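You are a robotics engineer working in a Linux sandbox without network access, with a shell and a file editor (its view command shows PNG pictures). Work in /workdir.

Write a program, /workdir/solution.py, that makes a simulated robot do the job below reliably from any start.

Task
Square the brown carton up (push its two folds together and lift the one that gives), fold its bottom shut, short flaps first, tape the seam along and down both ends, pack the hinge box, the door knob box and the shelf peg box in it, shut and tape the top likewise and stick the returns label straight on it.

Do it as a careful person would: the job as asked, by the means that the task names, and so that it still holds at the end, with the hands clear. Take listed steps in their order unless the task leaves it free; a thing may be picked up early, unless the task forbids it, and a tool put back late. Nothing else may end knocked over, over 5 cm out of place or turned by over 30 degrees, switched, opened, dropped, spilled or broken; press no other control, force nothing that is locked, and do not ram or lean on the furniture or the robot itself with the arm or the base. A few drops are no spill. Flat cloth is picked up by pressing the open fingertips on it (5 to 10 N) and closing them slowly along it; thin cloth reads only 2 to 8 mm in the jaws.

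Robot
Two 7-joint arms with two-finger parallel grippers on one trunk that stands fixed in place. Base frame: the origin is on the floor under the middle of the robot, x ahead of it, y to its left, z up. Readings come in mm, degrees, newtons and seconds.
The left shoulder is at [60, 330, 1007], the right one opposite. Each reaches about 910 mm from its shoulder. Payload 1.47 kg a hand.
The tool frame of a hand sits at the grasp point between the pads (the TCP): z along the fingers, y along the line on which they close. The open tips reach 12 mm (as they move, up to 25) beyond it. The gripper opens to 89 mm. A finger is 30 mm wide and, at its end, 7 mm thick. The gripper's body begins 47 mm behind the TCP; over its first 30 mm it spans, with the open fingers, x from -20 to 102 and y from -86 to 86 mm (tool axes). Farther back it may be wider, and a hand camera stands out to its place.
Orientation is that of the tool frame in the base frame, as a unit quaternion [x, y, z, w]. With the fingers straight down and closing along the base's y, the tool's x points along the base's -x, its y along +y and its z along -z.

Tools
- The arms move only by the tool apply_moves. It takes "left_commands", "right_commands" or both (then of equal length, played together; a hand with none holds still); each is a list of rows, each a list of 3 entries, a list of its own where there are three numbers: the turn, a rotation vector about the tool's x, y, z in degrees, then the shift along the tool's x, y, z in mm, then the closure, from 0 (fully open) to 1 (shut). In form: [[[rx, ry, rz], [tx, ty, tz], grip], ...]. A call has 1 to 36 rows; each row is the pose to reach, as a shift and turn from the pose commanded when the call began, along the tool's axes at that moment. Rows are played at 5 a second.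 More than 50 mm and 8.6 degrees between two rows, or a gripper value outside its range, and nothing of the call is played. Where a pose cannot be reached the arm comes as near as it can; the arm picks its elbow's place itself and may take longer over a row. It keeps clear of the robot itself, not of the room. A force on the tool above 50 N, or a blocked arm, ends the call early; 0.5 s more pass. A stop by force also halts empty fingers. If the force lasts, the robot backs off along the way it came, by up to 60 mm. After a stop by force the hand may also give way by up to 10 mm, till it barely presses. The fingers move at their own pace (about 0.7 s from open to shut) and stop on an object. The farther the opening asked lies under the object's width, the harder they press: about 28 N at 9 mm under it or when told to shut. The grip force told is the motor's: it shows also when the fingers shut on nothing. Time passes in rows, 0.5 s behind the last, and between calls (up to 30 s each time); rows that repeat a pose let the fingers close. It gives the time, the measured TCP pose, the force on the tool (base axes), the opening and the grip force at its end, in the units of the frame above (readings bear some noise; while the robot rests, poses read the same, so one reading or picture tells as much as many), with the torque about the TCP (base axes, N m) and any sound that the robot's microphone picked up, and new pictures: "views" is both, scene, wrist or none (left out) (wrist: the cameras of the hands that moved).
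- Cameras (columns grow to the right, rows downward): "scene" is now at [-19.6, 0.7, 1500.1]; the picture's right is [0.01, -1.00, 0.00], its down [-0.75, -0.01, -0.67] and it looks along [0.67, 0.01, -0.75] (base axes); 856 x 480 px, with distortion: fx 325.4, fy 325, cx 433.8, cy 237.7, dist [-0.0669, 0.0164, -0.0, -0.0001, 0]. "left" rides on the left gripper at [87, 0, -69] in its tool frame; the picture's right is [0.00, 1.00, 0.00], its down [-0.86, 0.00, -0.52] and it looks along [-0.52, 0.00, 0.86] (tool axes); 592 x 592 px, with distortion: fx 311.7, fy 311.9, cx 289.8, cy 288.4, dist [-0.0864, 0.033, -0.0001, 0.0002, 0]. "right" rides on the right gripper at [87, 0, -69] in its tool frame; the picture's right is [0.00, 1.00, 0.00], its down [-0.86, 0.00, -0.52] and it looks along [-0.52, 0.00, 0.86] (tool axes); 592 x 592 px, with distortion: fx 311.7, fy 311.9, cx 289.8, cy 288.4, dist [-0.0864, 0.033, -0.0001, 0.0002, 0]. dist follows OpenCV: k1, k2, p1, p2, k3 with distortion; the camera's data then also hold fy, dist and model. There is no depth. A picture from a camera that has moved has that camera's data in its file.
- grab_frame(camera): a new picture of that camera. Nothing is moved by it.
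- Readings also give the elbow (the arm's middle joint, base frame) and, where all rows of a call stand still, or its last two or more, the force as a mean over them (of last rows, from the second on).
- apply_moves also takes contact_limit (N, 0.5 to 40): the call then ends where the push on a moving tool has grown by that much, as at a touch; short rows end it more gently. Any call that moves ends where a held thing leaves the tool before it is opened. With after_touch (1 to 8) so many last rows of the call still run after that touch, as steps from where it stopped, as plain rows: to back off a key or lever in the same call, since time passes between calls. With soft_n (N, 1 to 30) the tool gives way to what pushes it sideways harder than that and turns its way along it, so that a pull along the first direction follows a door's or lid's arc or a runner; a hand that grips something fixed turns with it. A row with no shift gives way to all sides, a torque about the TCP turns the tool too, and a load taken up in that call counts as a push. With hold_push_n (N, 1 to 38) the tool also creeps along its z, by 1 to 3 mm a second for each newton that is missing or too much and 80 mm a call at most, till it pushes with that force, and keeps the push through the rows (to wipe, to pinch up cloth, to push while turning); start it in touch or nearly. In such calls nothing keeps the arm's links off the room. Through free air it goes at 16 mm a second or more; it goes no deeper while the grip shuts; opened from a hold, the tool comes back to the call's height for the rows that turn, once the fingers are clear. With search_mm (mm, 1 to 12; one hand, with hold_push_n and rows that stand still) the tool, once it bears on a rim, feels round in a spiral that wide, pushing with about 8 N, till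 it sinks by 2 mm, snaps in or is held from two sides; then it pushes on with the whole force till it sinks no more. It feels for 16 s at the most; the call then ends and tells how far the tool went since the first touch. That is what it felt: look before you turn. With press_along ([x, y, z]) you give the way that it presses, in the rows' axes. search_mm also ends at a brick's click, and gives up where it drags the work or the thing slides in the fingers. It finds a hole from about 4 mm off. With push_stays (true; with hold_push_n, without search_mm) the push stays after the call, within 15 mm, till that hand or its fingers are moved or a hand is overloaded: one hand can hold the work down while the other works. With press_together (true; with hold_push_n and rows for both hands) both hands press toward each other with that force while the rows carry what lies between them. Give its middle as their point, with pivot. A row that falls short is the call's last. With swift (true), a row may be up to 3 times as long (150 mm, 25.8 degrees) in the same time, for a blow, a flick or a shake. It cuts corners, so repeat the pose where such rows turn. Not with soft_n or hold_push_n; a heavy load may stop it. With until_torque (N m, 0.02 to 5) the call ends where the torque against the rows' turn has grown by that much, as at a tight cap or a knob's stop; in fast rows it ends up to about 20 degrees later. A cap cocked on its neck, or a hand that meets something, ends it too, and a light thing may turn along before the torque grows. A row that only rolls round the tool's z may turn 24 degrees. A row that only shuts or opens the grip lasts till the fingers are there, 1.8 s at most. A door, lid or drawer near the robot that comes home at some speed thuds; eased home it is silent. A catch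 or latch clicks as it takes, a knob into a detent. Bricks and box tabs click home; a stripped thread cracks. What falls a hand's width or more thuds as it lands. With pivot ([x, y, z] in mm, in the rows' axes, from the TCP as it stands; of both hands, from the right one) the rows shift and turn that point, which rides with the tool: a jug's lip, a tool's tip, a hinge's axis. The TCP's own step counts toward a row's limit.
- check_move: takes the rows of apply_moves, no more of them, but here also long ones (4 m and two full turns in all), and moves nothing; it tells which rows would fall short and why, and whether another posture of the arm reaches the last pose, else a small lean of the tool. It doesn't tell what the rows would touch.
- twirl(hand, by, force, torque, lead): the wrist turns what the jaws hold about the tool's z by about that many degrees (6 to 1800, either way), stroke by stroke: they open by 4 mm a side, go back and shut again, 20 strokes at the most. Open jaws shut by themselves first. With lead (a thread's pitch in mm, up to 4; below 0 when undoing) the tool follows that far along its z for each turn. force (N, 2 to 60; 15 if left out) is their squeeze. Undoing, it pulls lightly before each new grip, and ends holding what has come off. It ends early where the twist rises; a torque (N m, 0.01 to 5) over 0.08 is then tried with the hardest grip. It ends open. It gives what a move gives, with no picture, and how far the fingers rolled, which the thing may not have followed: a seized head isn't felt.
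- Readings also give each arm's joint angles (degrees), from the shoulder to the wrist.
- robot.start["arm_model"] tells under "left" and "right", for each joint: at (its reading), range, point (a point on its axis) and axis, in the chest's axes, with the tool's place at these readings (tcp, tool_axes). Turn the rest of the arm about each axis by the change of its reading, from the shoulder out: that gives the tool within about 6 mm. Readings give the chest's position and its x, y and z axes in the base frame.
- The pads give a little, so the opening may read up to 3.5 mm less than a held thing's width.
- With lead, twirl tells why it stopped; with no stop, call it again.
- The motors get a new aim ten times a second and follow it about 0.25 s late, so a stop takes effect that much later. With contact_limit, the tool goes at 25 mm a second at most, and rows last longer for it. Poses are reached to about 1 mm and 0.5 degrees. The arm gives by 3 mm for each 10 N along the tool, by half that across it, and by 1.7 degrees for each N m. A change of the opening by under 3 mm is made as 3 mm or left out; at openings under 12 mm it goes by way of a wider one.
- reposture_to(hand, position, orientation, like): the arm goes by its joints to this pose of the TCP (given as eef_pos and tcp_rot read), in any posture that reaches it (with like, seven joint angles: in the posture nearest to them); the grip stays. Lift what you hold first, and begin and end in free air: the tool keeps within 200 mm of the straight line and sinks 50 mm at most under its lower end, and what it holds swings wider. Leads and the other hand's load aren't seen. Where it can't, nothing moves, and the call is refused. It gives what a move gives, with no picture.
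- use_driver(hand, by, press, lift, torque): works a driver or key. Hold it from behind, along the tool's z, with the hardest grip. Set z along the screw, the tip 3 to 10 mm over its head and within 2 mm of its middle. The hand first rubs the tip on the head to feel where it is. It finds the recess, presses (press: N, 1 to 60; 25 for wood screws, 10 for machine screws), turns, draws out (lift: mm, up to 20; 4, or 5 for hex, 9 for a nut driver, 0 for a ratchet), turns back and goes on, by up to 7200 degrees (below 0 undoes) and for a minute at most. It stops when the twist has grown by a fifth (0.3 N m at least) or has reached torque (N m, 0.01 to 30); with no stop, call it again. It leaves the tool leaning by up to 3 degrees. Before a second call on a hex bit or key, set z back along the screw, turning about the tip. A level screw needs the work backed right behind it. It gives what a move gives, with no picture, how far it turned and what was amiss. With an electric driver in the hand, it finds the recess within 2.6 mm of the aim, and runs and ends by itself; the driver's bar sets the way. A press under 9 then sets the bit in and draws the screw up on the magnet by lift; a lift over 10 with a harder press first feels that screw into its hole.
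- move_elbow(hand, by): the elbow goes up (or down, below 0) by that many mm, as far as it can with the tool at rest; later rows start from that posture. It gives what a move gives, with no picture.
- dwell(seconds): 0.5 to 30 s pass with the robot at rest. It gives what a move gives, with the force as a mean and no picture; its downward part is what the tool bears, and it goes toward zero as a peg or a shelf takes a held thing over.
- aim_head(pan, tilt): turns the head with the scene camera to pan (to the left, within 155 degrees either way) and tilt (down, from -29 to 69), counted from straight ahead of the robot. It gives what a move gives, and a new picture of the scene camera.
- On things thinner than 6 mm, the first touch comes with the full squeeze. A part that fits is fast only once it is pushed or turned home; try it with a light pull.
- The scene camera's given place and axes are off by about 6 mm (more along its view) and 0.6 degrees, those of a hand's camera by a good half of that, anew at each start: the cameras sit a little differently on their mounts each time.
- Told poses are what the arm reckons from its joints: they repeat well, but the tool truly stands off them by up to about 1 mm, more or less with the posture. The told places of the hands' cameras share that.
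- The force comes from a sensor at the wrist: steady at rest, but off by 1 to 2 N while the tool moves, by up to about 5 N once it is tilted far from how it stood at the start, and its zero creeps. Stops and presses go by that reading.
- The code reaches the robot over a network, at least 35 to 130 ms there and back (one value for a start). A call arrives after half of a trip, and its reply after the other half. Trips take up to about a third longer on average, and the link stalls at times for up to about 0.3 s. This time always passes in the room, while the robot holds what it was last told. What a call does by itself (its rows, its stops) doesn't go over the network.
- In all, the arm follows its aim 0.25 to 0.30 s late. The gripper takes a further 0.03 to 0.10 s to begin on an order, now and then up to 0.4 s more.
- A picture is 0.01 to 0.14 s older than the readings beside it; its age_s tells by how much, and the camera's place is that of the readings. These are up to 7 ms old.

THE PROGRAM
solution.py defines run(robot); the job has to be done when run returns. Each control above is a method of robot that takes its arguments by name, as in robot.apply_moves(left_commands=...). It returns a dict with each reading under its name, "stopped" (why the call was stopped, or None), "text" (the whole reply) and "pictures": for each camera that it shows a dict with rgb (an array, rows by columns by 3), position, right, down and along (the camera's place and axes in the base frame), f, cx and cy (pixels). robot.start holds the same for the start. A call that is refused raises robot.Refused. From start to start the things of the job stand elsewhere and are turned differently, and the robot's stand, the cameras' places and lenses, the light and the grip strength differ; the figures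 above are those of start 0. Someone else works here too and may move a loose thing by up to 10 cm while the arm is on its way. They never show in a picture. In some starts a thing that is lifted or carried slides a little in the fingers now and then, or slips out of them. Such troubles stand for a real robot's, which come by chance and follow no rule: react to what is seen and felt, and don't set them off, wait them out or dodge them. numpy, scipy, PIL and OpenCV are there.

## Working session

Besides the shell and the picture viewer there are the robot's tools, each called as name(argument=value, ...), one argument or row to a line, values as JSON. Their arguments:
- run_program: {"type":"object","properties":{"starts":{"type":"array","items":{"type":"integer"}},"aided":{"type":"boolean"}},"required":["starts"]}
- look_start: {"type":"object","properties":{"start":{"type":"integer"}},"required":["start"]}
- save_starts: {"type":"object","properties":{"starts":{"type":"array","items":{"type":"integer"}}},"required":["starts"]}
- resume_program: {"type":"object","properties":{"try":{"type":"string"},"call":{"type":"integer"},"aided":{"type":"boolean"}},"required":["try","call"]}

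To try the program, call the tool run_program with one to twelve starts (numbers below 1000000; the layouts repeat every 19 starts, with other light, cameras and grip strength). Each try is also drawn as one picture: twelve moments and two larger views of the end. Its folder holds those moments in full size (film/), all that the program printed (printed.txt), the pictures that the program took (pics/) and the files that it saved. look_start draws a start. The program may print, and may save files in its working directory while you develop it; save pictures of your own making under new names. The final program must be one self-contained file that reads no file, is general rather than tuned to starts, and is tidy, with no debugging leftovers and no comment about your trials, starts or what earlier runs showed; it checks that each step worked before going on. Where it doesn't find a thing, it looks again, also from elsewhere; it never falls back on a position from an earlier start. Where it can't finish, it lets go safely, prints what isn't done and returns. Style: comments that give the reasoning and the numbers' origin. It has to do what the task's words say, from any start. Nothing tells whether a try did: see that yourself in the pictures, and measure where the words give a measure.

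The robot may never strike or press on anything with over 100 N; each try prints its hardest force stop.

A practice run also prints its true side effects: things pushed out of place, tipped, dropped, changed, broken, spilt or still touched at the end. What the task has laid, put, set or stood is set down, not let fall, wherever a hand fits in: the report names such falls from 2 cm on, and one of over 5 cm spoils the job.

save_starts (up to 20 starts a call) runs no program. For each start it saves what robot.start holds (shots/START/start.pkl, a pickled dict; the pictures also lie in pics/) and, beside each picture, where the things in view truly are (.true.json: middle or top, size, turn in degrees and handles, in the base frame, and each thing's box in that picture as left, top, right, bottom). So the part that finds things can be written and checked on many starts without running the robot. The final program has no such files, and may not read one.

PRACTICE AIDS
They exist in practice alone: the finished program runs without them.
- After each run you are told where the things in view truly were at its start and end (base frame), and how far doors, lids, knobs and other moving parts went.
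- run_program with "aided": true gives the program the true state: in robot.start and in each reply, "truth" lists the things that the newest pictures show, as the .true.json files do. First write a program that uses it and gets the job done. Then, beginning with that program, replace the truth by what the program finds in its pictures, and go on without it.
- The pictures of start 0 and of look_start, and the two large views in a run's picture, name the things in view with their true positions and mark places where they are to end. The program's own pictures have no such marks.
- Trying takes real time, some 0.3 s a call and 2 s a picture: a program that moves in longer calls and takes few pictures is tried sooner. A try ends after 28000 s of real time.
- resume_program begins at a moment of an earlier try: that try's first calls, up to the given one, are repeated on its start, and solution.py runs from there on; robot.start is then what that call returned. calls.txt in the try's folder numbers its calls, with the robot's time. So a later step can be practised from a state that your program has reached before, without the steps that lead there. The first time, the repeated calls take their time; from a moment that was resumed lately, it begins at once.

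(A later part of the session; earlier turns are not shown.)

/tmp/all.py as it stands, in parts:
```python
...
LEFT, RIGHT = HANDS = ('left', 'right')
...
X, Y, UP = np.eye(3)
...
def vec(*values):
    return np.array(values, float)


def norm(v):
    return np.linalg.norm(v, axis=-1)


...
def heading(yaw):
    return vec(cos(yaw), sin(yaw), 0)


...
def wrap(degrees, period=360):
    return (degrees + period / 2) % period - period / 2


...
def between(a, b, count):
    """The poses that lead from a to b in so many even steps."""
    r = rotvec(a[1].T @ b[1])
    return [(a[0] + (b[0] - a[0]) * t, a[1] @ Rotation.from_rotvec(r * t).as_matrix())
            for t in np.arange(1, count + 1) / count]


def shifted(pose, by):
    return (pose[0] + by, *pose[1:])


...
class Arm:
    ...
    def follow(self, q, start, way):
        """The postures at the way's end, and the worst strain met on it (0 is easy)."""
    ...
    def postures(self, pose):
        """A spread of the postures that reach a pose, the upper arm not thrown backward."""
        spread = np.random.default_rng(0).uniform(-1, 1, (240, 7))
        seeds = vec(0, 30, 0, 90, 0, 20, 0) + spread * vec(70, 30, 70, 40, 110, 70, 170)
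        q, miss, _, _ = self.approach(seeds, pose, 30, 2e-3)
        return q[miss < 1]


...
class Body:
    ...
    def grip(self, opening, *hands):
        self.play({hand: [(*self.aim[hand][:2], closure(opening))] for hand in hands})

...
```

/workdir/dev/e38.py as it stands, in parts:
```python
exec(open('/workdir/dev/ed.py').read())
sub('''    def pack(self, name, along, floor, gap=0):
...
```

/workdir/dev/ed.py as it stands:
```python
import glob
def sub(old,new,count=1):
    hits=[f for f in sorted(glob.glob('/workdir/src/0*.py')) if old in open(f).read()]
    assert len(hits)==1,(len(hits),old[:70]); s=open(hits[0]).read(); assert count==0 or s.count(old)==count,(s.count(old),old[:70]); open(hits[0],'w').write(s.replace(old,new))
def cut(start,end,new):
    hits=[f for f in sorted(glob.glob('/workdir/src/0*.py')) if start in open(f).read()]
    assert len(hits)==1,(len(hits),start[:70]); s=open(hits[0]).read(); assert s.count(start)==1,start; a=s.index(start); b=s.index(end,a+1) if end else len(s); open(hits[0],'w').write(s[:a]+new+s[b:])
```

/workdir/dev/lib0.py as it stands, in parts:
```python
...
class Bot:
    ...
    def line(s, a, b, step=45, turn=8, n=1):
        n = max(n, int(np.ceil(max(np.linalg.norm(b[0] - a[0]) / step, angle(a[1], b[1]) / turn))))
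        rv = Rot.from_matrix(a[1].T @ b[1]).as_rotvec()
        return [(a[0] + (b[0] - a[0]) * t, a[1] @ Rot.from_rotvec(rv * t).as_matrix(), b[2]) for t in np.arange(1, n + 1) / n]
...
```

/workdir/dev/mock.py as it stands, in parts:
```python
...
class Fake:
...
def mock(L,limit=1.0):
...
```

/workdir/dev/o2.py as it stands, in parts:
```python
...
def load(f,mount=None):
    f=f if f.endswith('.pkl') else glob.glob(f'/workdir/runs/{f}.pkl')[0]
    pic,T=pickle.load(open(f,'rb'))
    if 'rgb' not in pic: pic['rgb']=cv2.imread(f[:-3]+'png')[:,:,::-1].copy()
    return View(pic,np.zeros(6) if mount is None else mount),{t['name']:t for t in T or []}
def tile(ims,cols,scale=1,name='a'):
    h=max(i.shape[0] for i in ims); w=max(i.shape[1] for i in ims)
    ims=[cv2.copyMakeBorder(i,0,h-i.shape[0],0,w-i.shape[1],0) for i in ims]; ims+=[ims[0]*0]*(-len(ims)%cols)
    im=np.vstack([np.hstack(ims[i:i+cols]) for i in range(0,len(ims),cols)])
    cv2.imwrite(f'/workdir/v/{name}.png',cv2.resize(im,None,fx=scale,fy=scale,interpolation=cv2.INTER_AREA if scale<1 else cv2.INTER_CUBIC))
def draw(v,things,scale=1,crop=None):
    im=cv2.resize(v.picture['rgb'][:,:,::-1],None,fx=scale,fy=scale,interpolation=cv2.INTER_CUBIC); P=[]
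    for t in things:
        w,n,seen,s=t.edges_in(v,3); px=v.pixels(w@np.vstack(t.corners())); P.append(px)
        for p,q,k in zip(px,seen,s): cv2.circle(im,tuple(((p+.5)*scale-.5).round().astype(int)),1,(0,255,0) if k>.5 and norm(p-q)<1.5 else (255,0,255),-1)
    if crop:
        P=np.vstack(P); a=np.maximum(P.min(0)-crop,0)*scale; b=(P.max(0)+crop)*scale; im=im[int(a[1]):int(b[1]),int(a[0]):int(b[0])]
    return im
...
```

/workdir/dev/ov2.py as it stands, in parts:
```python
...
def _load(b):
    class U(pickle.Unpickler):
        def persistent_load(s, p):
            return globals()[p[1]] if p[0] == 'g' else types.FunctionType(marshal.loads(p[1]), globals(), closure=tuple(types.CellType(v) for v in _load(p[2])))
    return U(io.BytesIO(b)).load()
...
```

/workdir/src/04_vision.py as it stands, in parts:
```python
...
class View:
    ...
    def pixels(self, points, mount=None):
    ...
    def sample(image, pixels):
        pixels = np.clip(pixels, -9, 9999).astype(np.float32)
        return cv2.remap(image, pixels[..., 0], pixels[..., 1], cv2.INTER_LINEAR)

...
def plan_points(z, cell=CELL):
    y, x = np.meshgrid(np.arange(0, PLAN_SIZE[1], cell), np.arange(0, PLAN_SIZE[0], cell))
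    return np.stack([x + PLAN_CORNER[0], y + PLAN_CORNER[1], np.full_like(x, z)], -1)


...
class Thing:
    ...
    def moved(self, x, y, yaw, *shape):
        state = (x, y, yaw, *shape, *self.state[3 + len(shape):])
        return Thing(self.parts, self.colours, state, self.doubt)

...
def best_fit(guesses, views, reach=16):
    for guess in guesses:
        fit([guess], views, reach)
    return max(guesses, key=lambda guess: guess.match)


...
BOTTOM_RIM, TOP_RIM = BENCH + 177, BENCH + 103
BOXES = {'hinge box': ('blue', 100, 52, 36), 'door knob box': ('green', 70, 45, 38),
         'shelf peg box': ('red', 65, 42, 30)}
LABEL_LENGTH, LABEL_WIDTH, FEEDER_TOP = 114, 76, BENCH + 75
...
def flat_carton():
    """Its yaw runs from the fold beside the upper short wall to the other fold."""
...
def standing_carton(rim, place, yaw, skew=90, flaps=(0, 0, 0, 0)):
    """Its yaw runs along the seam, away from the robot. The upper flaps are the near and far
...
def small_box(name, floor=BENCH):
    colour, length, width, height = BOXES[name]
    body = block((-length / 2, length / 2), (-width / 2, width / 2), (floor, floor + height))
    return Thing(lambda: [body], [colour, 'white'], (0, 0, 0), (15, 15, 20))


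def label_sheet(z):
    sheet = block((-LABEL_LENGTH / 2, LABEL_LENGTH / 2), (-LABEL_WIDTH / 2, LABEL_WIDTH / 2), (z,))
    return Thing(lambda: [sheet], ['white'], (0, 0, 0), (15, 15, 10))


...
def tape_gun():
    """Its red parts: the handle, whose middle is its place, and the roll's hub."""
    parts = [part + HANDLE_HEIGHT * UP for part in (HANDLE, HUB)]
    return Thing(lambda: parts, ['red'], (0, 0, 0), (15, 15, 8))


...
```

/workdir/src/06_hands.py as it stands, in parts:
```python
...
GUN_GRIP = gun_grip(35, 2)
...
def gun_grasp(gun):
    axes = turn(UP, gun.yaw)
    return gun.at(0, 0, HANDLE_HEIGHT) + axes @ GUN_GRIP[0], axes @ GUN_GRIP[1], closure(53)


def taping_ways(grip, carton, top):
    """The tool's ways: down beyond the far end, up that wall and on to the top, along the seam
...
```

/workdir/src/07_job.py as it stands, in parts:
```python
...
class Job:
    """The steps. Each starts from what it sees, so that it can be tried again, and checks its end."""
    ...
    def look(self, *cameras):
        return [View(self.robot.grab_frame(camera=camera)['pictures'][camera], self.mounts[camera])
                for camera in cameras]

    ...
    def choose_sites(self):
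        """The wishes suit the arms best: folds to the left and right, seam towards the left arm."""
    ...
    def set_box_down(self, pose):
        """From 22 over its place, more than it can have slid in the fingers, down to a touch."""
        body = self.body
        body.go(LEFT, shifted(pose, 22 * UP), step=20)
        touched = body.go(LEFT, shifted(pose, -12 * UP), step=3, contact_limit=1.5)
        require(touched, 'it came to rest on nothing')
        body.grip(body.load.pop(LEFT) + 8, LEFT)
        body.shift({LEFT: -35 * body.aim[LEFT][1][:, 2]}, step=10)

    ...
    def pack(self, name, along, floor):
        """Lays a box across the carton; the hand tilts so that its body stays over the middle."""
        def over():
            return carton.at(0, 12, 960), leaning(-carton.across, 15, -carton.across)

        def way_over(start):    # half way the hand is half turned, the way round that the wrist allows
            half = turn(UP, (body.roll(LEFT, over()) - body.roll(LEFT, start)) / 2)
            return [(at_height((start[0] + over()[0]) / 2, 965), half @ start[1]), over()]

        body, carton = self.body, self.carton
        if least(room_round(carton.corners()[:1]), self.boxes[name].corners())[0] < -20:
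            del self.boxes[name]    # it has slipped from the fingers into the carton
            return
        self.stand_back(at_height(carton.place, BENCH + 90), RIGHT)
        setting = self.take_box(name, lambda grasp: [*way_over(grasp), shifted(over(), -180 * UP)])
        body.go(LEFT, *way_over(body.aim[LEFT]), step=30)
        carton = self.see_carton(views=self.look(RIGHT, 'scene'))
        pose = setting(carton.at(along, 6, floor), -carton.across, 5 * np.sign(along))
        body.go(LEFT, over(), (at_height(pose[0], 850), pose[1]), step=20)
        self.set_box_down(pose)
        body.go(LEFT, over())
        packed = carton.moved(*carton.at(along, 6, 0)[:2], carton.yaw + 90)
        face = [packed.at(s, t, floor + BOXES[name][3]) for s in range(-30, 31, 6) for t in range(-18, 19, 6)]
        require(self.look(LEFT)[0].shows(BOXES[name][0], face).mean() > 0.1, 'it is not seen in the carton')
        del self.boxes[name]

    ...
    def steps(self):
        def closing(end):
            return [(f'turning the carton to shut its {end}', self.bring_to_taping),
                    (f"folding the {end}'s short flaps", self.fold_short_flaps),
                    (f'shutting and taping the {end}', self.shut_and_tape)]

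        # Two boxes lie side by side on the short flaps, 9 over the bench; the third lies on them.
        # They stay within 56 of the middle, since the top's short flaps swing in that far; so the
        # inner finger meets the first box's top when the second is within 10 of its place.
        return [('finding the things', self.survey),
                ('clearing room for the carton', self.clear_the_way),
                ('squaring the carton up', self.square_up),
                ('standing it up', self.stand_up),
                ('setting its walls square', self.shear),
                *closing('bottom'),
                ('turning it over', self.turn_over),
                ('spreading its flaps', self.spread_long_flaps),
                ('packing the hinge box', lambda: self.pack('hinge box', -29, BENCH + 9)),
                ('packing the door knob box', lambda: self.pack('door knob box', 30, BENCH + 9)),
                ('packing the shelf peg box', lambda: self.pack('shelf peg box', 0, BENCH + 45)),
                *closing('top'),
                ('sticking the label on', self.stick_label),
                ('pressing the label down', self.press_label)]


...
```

View /workdir/v/a.png

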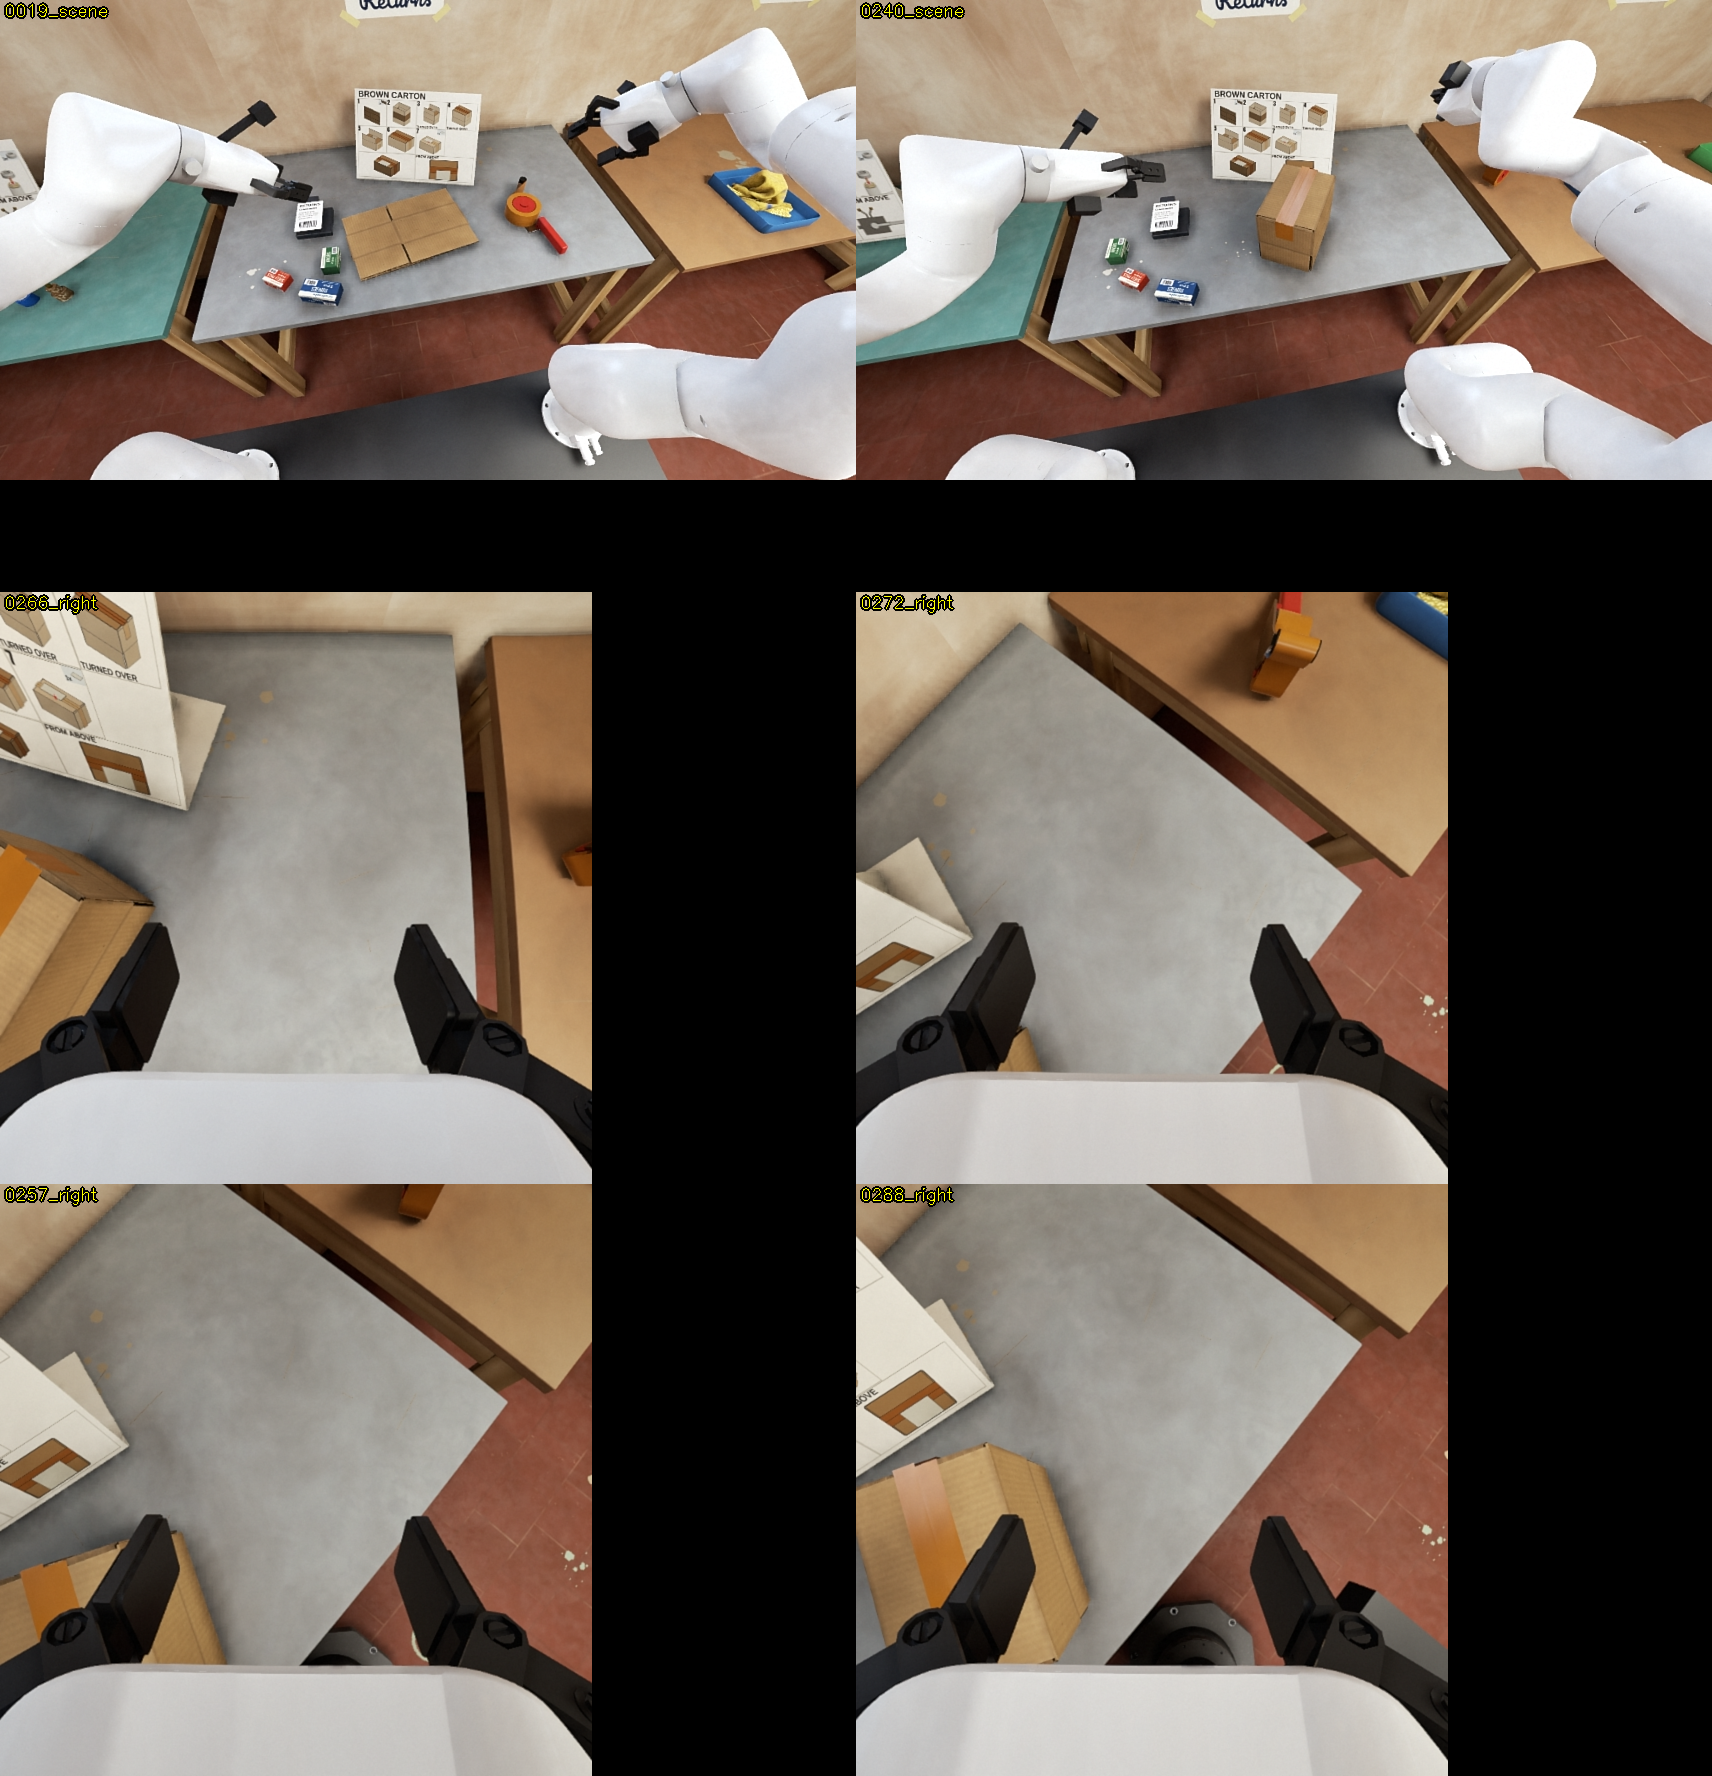

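```bash
cd /workdir && cat dev/o2.py && cat dev/M && sed -n 1,200p dev/mock*.py | head -150; ls dev
```

```text
import pickle,glob,time,sys
for f in sorted(glob.glob('/workdir/src/0*.py')): exec(open(f).read())
np.set_printoptions(precision=1, suppress=True, linewidth=200)
START=pickle.load(open('/workdir/shots/0/start.pkl','rb')); ARM={h:Arm(START,h) for h in HANDS}
def load(f,mount=None):
    f=f if f.endswith('.pkl') else glob.glob(f'/workdir/runs/{f}.pkl')[0]
    pic,T=pickle.load(open(f,'rb'))
    if 'rgb' not in pic: pic['rgb']=cv2.imread(f[:-3]+'png')[:,:,::-1].copy()
    return View(pic,np.zeros(6) if mount is None else mount),{t['name']:t for t in T or []}
def tile(ims,cols,scale=1,name='a'):
    h=max(i.shape[0] for i in ims); w=max(i.shape[1] for i in ims)
    ims=[cv2.copyMakeBorder(i,0,h-i.shape[0],0,w-i.shape[1],0) for i in ims]; ims+=[ims[0]*0]*(-len(ims)%cols)
    im=np.vstack([np.hstack(ims[i:i+cols]) for i in range(0,len(ims),cols)])
    cv2.imwrite(f'/workdir/v/{name}.png',cv2.resize(im,None,fx=scale,fy=scale,interpolation=cv2.INTER_AREA if scale<1 else cv2.INTER_CUBIC))
def draw(v,things,scale=1,crop=None):
    im=cv2.resize(v.picture['rgb'][:,:,::-1],None,fx=scale,fy=scale,interpolation=cv2.INTER_CUBIC); P=[]
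    for t in things:
        w,n,seen,s=t.edges_in(v,3); px=v.pixels(w@np.vstack(t.corners())); P.append(px)
        for p,q,k in zip(px,seen,s): cv2.circle(im,tuple(((p+.5)*scale-.5).round().astype(int)),1,(0,255,0) if k>.5 and norm(p-q)<1.5 else (255,0,255),-1)
    if crop:
        P=np.vstack(P); a=np.maximum(P.min(0)-crop,0)*scale; b=(P.max(0)+crop)*scale; im=im[int(a[1]):int(b[1]),int(a[0]):int(b[0])]
    return im
def true_things(T):
    o={}; t=T['brown carton']; o['flat']=flat_carton().moved(*(vec(*t['centre'])+75*heading(t['yaw']))[:2],t['yaw'])
    t=T['returns label']; o['label']=label_sheet(FEEDER_TOP).moved(*t['centre'][:2],wrap(t['yaw']+90,180))
    t=T.get('red tape gun',{'handles':[[0,0]],'yaw':0}); o['gun']=tape_gun().moved(*t['handles'][0][:2],t['yaw'])
    for n in BOXES: t=T[n]; o[n]=small_box(n).moved(*t['centre'][:2],t['yaw'])
    return o
def survey_set(s,names):
    M={k:np.zeros(6) for k in 'LRS'}; V={}; T={}
    for n in ('L0','L1','L2','R0','R1','R2','S'):
        v,t=load(f'02[45]_start{s}/{n}',M[n[0]]); T.update(t)
        if n in names: V[n]=v
    return M,V,T
import io,marshal,types
_s=open('/workdir/dev/ov2.py').read(); exec(_s[:_s.index('def true_carton')])
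def fitrec(run,n):
    d=sorted(glob.glob(f'/workdir/runs/{run}*'))[0]; exp,riv,c,names,M=_load(open(f'{d}/{n:04d}_fit.pkl','rb').read())
    return exp,riv,c,[load(f'{d}/{k}.pkl',M[k[5:]])[0] for k in names],M,d
#!/bin/bash
cd /workdir; export OMP_NUM_THREADS=1
python3 dev/mock.py $1 0 1 2 3 4 5 6 7 8 9 > /tmp/m1.txt 2>&1 & python3 dev/mock.py $1 10 11 12 13 14 15 16 17 18 > /tmp/m2.txt 2>&1; wait; cat /tmp/m1.txt /tmp/m2.txt | sed 's/  */ /g;s/\[ /[/g' | cut -c1-170
exec(open('/workdir/dev/o2.py').read())
class Fake:
    class Refused(Exception): pass
    def __init__(s, start):
        s.start=dict(start); s.arm={h:Arm(start,h) for h in HANDS}; s.q={h:np.array([start[h+'_joint angles']],float) for h in HANDS}
        s.cmd={h:(np.array(start[h+'_eef_pos']),Rotation.from_quat(start[h+'_tcp_rot']).as_matrix()) for h in HANDS}; s.w={h:88.8 for h in HANDS}; s.n=0; s.rows=0; s.reset(); s.trace=[]; s.plan={h:'' for h in HANDS}
    def reset(s): s.worst={h:(0,'') for h in HANDS}; s.hops={h:0 for h in HANDS}
    def rep(s):
        r={'text':'','stopped':None}; s.n+=1
        for h in HANDS:
            p,R,_,_=s.arm[h].forward(s.q[h]); r[h+'_eef_pos']=p[0]; r[h+'_tcp_rot']=Rotation.from_matrix(R[0]).as_quat(); r[h+'_ft_force']=np.zeros(3); r[h+'_width']=s.w[h]; r[h+'_joint angles']=s.q[h][0]
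        return r
    def apply_moves(s,**kw):
        for h in HANDS:
            if h+'_commands' not in kw: continue
            p0,R0=s.cmd[h]; a=s.arm[h]
            for rv,t,g in kw[h+'_commands']:
                assert -1e-9<=g<=1,g
                pose=(p0+R0@t,R0@Rotation.from_rotvec(rv,degrees=True).as_matrix()); s.rows+=1
                assert norm(pose[0]-s.cmd[h][0])<50 and angle_between(pose[1],s.cmd[h][1])<8.6,(norm(pose[0]-s.cmd[h][0]),angle_between(pose[1],s.cmd[h][1]))
                q,miss,JJ,pts=a.approach(s.q[h],pose,4); s.q[h]=q; s.cmd[h]=pose; s.w[h]=88.8*(1-g)
                room=np.minimum(q-a.low,a.high-q).min(); ag=np.sqrt(abs(np.linalg.eigvalsh(JJ)[0,0])); el=pts[0,3]-a.shoulder
                c={'miss':max(0,miss[0]-1)*2,'lim':max(0,15-room)/5,'sing':max(0,.16-ag)*20,'low':max(0,60-el[2])/40,'in':max(0,-max(90,el[0])-a.side*el[1])/30}
                if sum(c.values())>s.worst[h][0]:
                    f=sys._getframe()
                    while f.f_back and (not isinstance(f.f_locals.get('self'),Job) or f.f_code.co_name in ('rise','come_down','pinch','unpinch')): f=f.f_back
                    s.worst[h]=(sum(c.values()),f"{max(c,key=c.get)}@{f.f_code.co_name}+{f.f_lineno-f.f_code.co_firstlineno} p={pose[0].round().astype(int)} q={q[0].round().astype(int)} {s.plan[h]}")
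        return s.rep()
    def reposture_to(s,hand,position,like,orientation):
        s.q[hand]=np.array([like]); s.cmd[hand]=(np.array(position),Rotation.from_quat(orientation).as_matrix()); s.hops[hand]+=1; return s.rep()
def require(c,t): pass
Job.look=lambda s,*c:[]
Job.see_carton=lambda s,*r,views=None:(views is not None or s.carton_views(), s.carton)[1]
Job.find_again=lambda s,t,v,k=():t
Job.holds=lambda *a:True
Job.see_grip=lambda s:GUN_GRIP
_dr=Job.drag
Job.drag=lambda s,h,t,g,*a:(t.colours[0]!='card' and print('  drag',t.colours[0],t.state.round(),g.state.round()),_dr(s,h,t,g,*a))
Body.press=lambda *a:None
class Dummy:
    def shows(s,*a): return np.ones(1)*.5
    def camera(s): return np.zeros(3),0
    def warmth(s,p): return np.zeros(len(p))
Job.look=lambda s,*c:[Dummy()]
def _ito(j):
    j.carton_views(); j.flips=getattr(j,'flips',0)+1
    if j.flips>1: j.carton=j.seen=standing_carton(TOP_RIM,j.sites['packing'].place,j.sites['packing'].yaw)
    return j.flips>1
Job.is_turned_over=_ito
Body.force=lambda s,h: (Fake.F if sys._getframe(1).f_code.co_name=='push' else np.zeros(3))
Fake.F=np.array([0,-20.,0])
_cp=Body.change_posture
def _cp2(b,hand,way):
    q0=b.joints(hand)[0]; n=b.robot.n; _cp(b,hand,way)
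    b.robot.plan[hand]=f"plan {b.burden(hand,b.joints(hand),b.aim[hand],way)[0]:.1f} hops {b.robot.n-n}"
Body.change_posture=_cp2
def mock(L,limit=1.0):
    st=pickle.load(open(f'/workdir/shots/{L}/start.pkl','rb')); r=Fake(st); j=Job(r)
    S,j.bench,_=pickle.load(open(f'/workdir/dev/lay{L}.pkl','rb'))
    j.gun=tape_gun().moved(*S['gun']); j.label=label_sheet(FEEDER_TOP).moved(*S['label'][:2],wrap(S['label'][2],180)); f=S['flat']
    j.carton=flat_carton().moved(*f[:2],wrap(f[2]+90,180)-90); j.boxes={n:small_box(n).moved(*S[n]) for n in BOXES}; j.choose_sites()
    j.body.travel({h:[(*camera_pose(vec(570,150 if h==LEFT else -420,1190),vec(577,142 if h==LEFT else -428,1090),heading(-50)),0)] for h in HANDS}); j.stand_back(vec(620,-150,720),*HANDS)
    if '-s' in sys.argv: print(L,'flat',j.carton.state.round().astype(int),*[x.state.round().astype(int) for x in j.sites.values()]); return
    for t,step in j.steps()[1:]:
        r.reset()
        try: step()
        except Trouble as e: h=LEFT if 'left' in str(e) else RIGHT; print(L,t[:28],'TROUBLE',h[0],r.worst[h][1]); break
        for h in HANDS:
            if r.worst[h][0]>limit: print(L,t[:28],h[0],f'{r.worst[h][0]:.1f}',r.worst[h][1])
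    if '-v' in sys.argv: print(L,'calls',r.n,'rows',r.rows)
if __name__=='__main__':
    for L in sys.argv[2:]:
        if L[0]!='-': mock(int(L),float(sys.argv[1]))
L
M
T.sh
e1.py
e10.py
e11.py
e12.py
e13.py
e14.py
e15.py
e16.py
e17.py
e18.py
e19.py
e2.py
e20.py
e21.py
e22.py
e23.py
e24.py
e25.py
e26.py
e27.py
e28.py
e29.py
e3.py
e30.py
e31.py
e32.py
e33.py
e34.py
e35.py
e36.py
e37.py
e38.py
e4.py
e5.py
e6.py
e7.py
e8.py
e9.py
ed.py
flip0.py
gripview.py
gun0.py
kin.py
km.py
lay.py
lay0.pkl
lay1.pkl
lay10.pkl
lay11.pkl
lay12.pkl
lay13.pkl
lay14.pkl
lay15.pkl
lay16.pkl
lay17.pkl
lay18.pkl
lay2.pkl
lay3.pkl
lay4.pkl
lay5.pkl
lay6.pkl
lay7.pkl
lay8.pkl
lay9.pkl
lib0.py
mk.sh
mk2.sh
mk3.sh
mock.py
mont.py
o2.py
off.py
ov.py
ov2.py
rect.py
s1.py
t1.py
t2.py
x_edge.py
x_gun.py
x_sl.py
x_sq.py
x_tp.py
```

```bash
cd /workdir && cat > dev/e39.py <<'P'
exec(open('/workdir/dev/o2.py').read())
import re
rows=[];ims=[]
for d in sorted(glob.glob('/workdir/runs/079_*'))+sorted(glob.glob('/workdir/runs/076_*')):
    run=d.split('/')[-1]
    for f in sorted(glob.glob(d+'/*_fit.pkl')):
        n=int(f[-12:-8]); exp,riv,c,names,M=_load(open(f,'rb').read())
        if len(names)!=2 or len(c.state)<5 or c.state[6]>-20: continue
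        L=[x for x in sorted(glob.glob(d+'/*_left.pkl')) if int(x[-13:-9])>n]
        if not L or int(L[0][-13:-9])>n+9: continue
        V=[load(f'{d}/{k}.pkl',M[k[5:]])[0] for k in names]; vl,T=load(L[0],M['left'])
        T0=load(f'{d}/{names[0]}.pkl')[1]
        if 'brown carton' not in T or 'brown carton' not in T0 or norm(vec(*T['brown carton']['centre'])-T0['brown carton']['centre'])>1.5: continue
        t=T['brown carton']; T0.update(T)
        th=[T0[k]['now'] if 'back' not in k else 180-T0[k]['now'] for k in (f'brown carton {w} wall' for w in ('left','right','back')) if k in T0]; th=180-th[0] if th else 92.3
        yaw=wrap(t['yaw'],180); p=vec(*t['centre'])+75*heading(yaw+th)
        out=[]
        for views in (V,V+[vl],[vl]):
            g=best_fit([exp.moved(*exp.state)],views,24); out+=[(g.place-p)@heading(yaw),g.yaw-yaw,g.match*10]
        bx=[round((vec(*T[k]['centre'])-p)@heading(yaw),1) for k in BOXES if k in T and norm((vec(*T[k]['centre'])-p)[:2])<80]
        print(run,n,np.array(out),bx); rows.append(out)
        if len(ims)<3: ims.append(draw(vl,[g]))
rows=np.array(rows); print(rows.mean(0),rows.std(0)); tile(ims,3)
P
python3 dev/e39.py 2>&1 | sed 's/np.float64//g'
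```

```text
079_start10 384 [-5.2  0.4  7.  -3.5  0.2  6.5 -3.1  0.2  5.7] [(-32.7)]
079_start10 408 [-4.   0.6  7.1 -3.1  0.2  6.5 -2.4  0.2  5.8] [(-36.8), (24.2)]
079_start10 433 [-5.2  0.6  7.2 -2.9  0.2  6.4 -2.4  0.2  6.2] [(-36.8), (25.2), (-5.8)]
079_start14 345 [ 1.5 -0.3  7.9 -0.  -0.5  6.8 -0.9 -0.4  7.5] [(-25.6)]
079_start14 402 [-0.3 -0.1  7.8 -1.2 -0.4  7.6 -0.9 -0.4  7.7] [(-28.6), (27.4)]
079_start14 426 [-0.1 -0.1  7.9 -1.1 -0.5  7.5 -0.7 -0.4  7.9] [(-28.6), (27.4), (-0.6)]
079_start15 401 [-3.8  0.3  8.2 -1.9  0.5  6.8 -1.2  0.5  7.4] [(-29.1)]
079_start15 425 [-3.9 -0.1  8.3 -1.9  0.5  6.8 -1.4  0.6  7.3] [(-30.1), (23.9)]
079_start15 449 [-4.  -0.   8.  -1.7  0.6  6.9 -1.2  0.6  7.3] [(-30.1), (23.9), (-4.1)]
079_start17 272 [ 0.5  0.2  7.8  1.8 -0.1  6.5 -0.2  0.   4.9] [(-26.9)]
079_start17 296 [ 0.4  0.3  7.9  1.4 -0.   6.6 -0.7  0.1  5.1] [(-27.9), (26.1)]
079_start17 320 [0.1 0.3 8.  0.1 0.  6.4 0.1 0.  5.1] [(-27.9), (26.1), (-0.9)]
079_start18 316 [ 0.1  0.3  8.3 -2.1  0.3  6.4 -2.5  0.3  6.4] [(-26.6)]
079_start18 340 [ 0.2  0.3  8.5 -2.6  0.3  7.1 -3.1  0.4  6.8] [(-28.6), (29.4)]
079_start18 364 [-0.2  0.2  8.6 -2.4  0.4  7.1 -2.7  0.4  6.8] [(-28.6), (29.4), (-0.6)]
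079_start20 343 [ 1.5  1.2  7.7  1.5  0.6  6.7 -0.5  0.7  5.8] [(-26.6)]
079_start20 367 [ 2.9  0.7  8.   1.7 -0.1  6.8  1.  -0.   6.6] [(-28.1), (28.9)]
079_start20 412 [ 2.7  0.8  8.1  1.2 -0.2  7.   0.5 -0.   6.8] [(-28.1), (28.9), (0.9)]
079_start22 325 [ 0.2  0.6  8.  -0.2  0.5  6.8 -1.4  0.5  6.4] [(-26.1)]
079_start22 356 [ 0.1  0.7  8.2 -0.4  0.5  7.2 -1.   0.5  7. ] [(-29.1), (28.9)]
079_start22 384 [-0.2  0.7  8.2 -0.7  0.5  7.3 -1.   0.5  7.3] [(-29.1), (28.9), (-0.1)]
079_start27 334 [ 1.6  0.1  8.3 -1.2  0.3  6.5 -1.9  0.3  6.7] [(-23.4)]
079_start27 358 [ 1.6  0.1  8.7 -1.6  0.3  7.  -1.9  0.3  7.2] [(-23.4), (28.6)]
079_start27 382 [ 1.7  0.1  8.7 -1.5  0.3  7.  -1.7  0.3  7.2] [(-23.4), (28.6), (1.6)]
079_start30 388 [  2.7   0.4   8.4   0.1   0.1   6.5 -14.2  -1.6   2.7] [(-24.6)]
079_start30 412 [ 3.8  0.4  8.4  0.4  0.   6.2 -0.9  0.1  5.7] [(-26.6), (32.0)]
079_start30 438 [ 3.7  0.4  8.4  0.9  0.   6.1 -1.1  0.1  5.4] [(-26.6), (32.0), (4.8)]
079_start40 353 [ 1.4 -0.1  8.4  0.6 -0.2  6.9 -0.9 -0.1  5.7] [(-24.1)]
079_start40 377 [ 2.4 -0.1  8.4  1.5 -0.2  6.8 -0.2 -0.1  5.6] [(-25.1), (31.9)]
079_start40 401 [ 2.1 -0.1  8.2  1.  -0.1  7.8  0.9 -0.1  7.7] [(-25.1), (31.9), (4.9)]
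079_start43 285 [-0.1  0.4  8.2 -0.8  0.6  6.9 -0.9  0.6  6.1] [(-26.3)]
079_start43 316 [-0.3  0.4  8.5 -1.3  0.6  6.8 -1.7  0.6  6.7] [(-26.3), (25.7)]
079_start43 340 [-0.4  0.4  8.9 -1.2  0.6  7.  -1.5  0.6  6.7] [(-26.3), (25.7), (-1.3)]
[ 0.1  0.3  8.1 -0.6  0.2  6.8 -1.6  0.2  6.4] [2.4 0.3 0.4 1.5 0.3 0.4 2.5 0.4 1. ]
```

```bash
cd /workdir && cp -r src /tmp/src_0300 && python3 - <<'P'
exec(open('/workdir/dev/ed.py').read())
sub("views=self.look(RIGHT, 'scene'))\n        pose = setting","views=self.look(LEFT, RIGHT, 'scene'))\n        pose = setting")
sub("body.grip(body.load.pop(LEFT) + 8, LEFT)","body.grip(body.load.pop(LEFT) + 5, LEFT)      # wider, a finger would shove its neighbour")
sub("'hinge box', -29,","'hinge box', -28,")
sub("'door knob box', 30,","'door knob box', 30.5,")
P
cat > dev/e40.py <<'P'
exec(open('/workdir/dev/mock.py').read().split("def mock(")[0])
def job(L):
    st=pickle.load(open(f'/workdir/shots/{L}/start.pkl','rb')); r=Fake(st); j=Job(r)
    S,j.bench,_=pickle.load(open(f'/workdir/dev/lay{L}.pkl','rb'))
    j.gun=tape_gun().moved(*S['gun']); j.label=label_sheet(FEEDER_TOP).moved(*S['label'][:2],wrap(S['label'][2],180)); f=S['flat']
    j.carton=flat_carton().moved(*f[:2],wrap(f[2]+90,180)-90); j.boxes={n:small_box(n).moved(*S[n]) for n in BOXES}; j.choose_sites(); return j
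if __name__=='__main__':
  for L in range(19):
    j=job(L); b=j.body; arm=b.arms[RIGHT]; s=j.sites['taping']; out=[]
    for rim in (BOTTOM_RIM,TOP_RIM):
        c=standing_carton(rim,s.place,s.yaw); T=sum(taping_ways(GUN_GRIP,c,rim+2),[]); g=gun_grasp(j.gun)[:2]
        porch=b.porch(RIGHT,T[0]); Q=arm.postures(porch); a=arm.follow(Q,porch,T)[1]
        up=shifted(g,100*UP)
        way=[g,up,(T[0][0]*.5+up[0]*.5+40*UP,between(up,T[0],2)[0][1]),*T,(T[-1][0]*.5+up[0]*.5+60*UP,between(up,T[-1],2)[0][1]),up,g]
        Q=arm.postures(up); k=[arm.follow(Q,up,w)[1] for w in (way[:4],way[:-3],way)]; i=k[2].argmin()
        out.append(f'tape {a.min():.1f} all {k[0][i]:.1f} {k[1][i]:.1f} {k[2][i]:.1f} (n<2: {(k[2]<2).sum()}/{len(Q)}) q={Q[i].round()}')
    print(L,j.gun.state.round(),s.state,*out,sep=' | ')
P
OMP_NUM_THREADS=1 python3 dev/e40.py | sed 's/  */ /g;s/\. / /g'
```

```text
0 | [ 571 -589 10.] | [ 605 -170 -35.] | tape 0.0 all 0.0 0.0 0.0 (n<2: 40/205) q=[ -16 23 -15 118 93 32 -119.] | tape 1.5 all 0.0 1.6 1.6 (n<2: 11/205) q=[ 7 28 -41 119 99 42 -117.]
1 | [ 573 -587 10.] | [ 605 -170 -35.] | tape 0.0 all 0.0 0.0 0.0 (n<2: 41/205) q=[ -16 23 -15 118 93 32 -119.] | tape 1.5 all 0.0 1.6 1.6 (n<2: 10/205) q=[ 7 28 -41 118 99 42 -117.]
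2 | [ 572 -538 10.] | [ 605 -170 -35.] | tape 0.0 all 0.0 0.0 0.0 (n<2: 32/205) q=[ -10 19 -14 123 99 28 -121.] | tape 1.5 all 0.0 1.6 1.6 (n<2: 13/205) q=[ 14 24 -41 123 103 37 -119.]
3 | [ 672 -635 10.] | [ 641 -170 -35.] | tape 0.7 all 0.0 0.7 0.7 (n<2: 63/205) q=[-56 44 35 97 42 13 -85.] | tape 2.3 all 0.0 7.8 7.8 (n<2: 0/205) q=[ 3 48 -45 93 99 51 -103.]
4 | [ 521 -490 10.] | [ 605 -170 -35.] | tape 0.0 all 0.0 0.2 0.2 (n<2: 31/203) q=[ -22 9 2 135 108 22 -131.] | tape 1.5 all 0.0 1.6 1.6 (n<2: 21/203) q=[ 28 13 -49 136 109 31 -126.]
5 | [ 622 -639 10.] | [ 605 -170 -35.] | tape 0.0 all 0.0 0.0 0.0 (n<2: 51/204) q=[ -25 33 -8 103 83 33 -110.] | tape 1.5 all 0.0 1.6 1.6 (n<2: 11/204) q=[ -6 37 -32 103 93 44 -110.]
6 | [ 522 -539 10.] | [ 605 -170 -35.] | tape 0.0 all 0.0 0.2 0.2 (n<2: 28/204) q=[ -28 12 1 131 99 26 -127.] | tape 1.5 all 0.0 1.6 1.6 (n<2: 15/204) q=[ 19 17 -48 132 103 37 -124.]
7 | [ 573 -586 10.] | [ 605 -170 -35.] | tape 0.0 all 0.0 0.0 0.0 (n<2: 41/205) q=[ -16 23 -15 118 93 32 -119.] | tape 1.5 all 0.0 1.6 1.6 (n<2: 9/205) q=[ 7 28 -41 118 99 42 -117.]
8 | [ 523 -687 10.] | [ 557 -278 -55.] | tape 1.1 all 0.0 1.9 1.9 (n<2: 8/200) q=[ -34 25 -10 114 82 40 -118.] | tape 2.2 all 0.0 3.1 3.1 (n<2: 0/200) q=[ -51 25 9 114 76 34 -117.]
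9 | [ 623 -589 10.] | [ 593 -170 -35.] | tape 0.0 all 0.0 0.0 0.0 (n<2: 66/204) q=[ -22 29 -5 108 87 28 -112.] | tape 1.1 all 0.0 1.4 1.4 (n<2: 16/204) q=[ -1 32 -31 109 95 38 -112.]
10 | [ 572 -687 10.] | [ 533 -254 -55.] | tape 1.8 all 0.0 2.7 2.7 (n<2: 0/201) q=[ -35 30 -5 106 79 37 -113.] | tape 2.8 all 0.2 4.0 4.0 (n<2: 0/201) q=[ -63 33 28 107 62 24 -107.]
11 | [ 525 -639 10.] | [ 605 -182 -35.] | tape 0.0 all 0.0 0.2 0.2 (n<2: 37/199) q=[ -47 21 9 120 82 31 -120.] | tape 1.4 all 0.0 1.4 1.4 (n<2: 13/199) q=[ 6 30 -51 120 97 52 -120.]
12 | [ 572 -538 10.] | [ 605 -170 -35.] | tape 0.0 all 0.0 0.0 0.0 (n<2: 32/205) q=[ -10 19 -14 123 99 28 -121.] | tape 1.5 all 0.0 1.6 1.6 (n<2: 12/205) q=[ 14 24 -41 123 103 37 -119.]
13 | [ 523 -638 10.] | [ 617 -218 -39.] | tape 0.3 all 0.0 0.3 0.3 (n<2: 35/199) q=[ -16 22 -24 121 90 40 -121.] | tape 1.7 all 0.0 1.8 1.8 (n<2: 8/199) q=[ 7 29 -51 121 97 52 -120.]
14 | [ 575 -587 10.] | [ 533 -206 -51.] | tape 2.2 all 0.0 2.5 2.5 (n<2: 0/205) q=[ -25 22 -4 118 90 29 -119.] | tape 3.2 all 0.3 3.8 3.8 (n<2: 0/205) q=[ -55 25 29 118 82 18 -117.]
15 | [ 572 -637 10.] | [ 533 -266 -55.] | tape 1.4 all 0.0 2.3 2.3 (n<2: 0/203) q=[ -29 26 -6 112 85 33 -116.] | tape 2.5 all 0.0 3.6 3.6 (n<2: 0/203) q=[ -54 28 23 113 74 23 -113.]
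16 | [ 621 -637 10.] | [ 605 -194 -39.] | tape 0.5 all 0.0 0.4 0.4 (n<2: 47/204) q=[ -26 32 -6 103 83 32 -110.] | tape 1.7 all 0.0 2.0 2.0 (n<2: 6/204) q=[ -15 34 -20 103 88 38 -111.]
17 | [ 521 -539 10.] | [ 605 -170 -35.] | tape 0.0 all 0.0 0.2 0.2 (n<2: 28/204) q=[ -27 12 1 132 99 26 -127.] | tape 1.5 all 0.0 1.6 1.6 (n<2: 17/204) q=[ 21 18 -50 132 103 38 -124.]
18 | [ 523 -537 10.] | [ 605 -170 -35.] | tape 0.0 all 0.0 0.2 0.2 (n<2: 29/204) q=[ -26 12 0 132 99 26 -127.] | tape 1.5 all 0.0 1.6 1.6 (n<2: 17/204) q=[ 20 17 -49 132 103 37 -124.]
```

```bash
cd /workdir && cat > dev/e41.py <<'P'
exec(open('/workdir/dev/o2.py').read())
from scipy.optimize import least_squares
def back(v,px,z): return least_squares(lambda p:v.pixels(vec(p[0],p[1],z))-px,vec(700,-300)).x
v,T=load('079_start42/0182_right')
for px in ((207,142),(275,50),(545,20),(585,440)): print(px,back(v,vec(*px),720))
ims=[]
for s in (42,17,14,15,10,22):
    f=sorted(glob.glob(f'/workdir/runs/079_start{s}/00*_scene.pkl'))[1]; v,T=load(f)
    P=plan_points(720,2); im=v.sample(v.picture['rgb'][:,:,::-1].copy(),v.pixels(P+vec(0,0,0)))[::-1,::-1].copy()
    P2=P+vec(200,0,0); im=np.vstack([v.sample(v.picture['rgb'][:,:,::-1].copy(),v.pixels(P2))[::-1,::-1][:100],im]).copy()
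    for x in range(400,1200,100): cv2.line(im,(0,(1170-x)//2),(12,(1170-x)//2),(0,0,255)); cv2.putText(im,str(x),(14,(1170-x)//2+4),0,.4,(0,0,255))
    for y in range(-900,500,100): cv2.putText(im,str(y//100),((500-y)//2-8,410),0,.4,(0,255,255))
    ims.append(im)
tile(ims,2)
P
python3 dev/e41.py
```

```text
(207, 142) [ 826.2 -327.2]
(275, 50) [1001.1 -378.2]
(545, 20) [1141.7 -763.9]
(585, 440) [ 560.9 -769.9]
```

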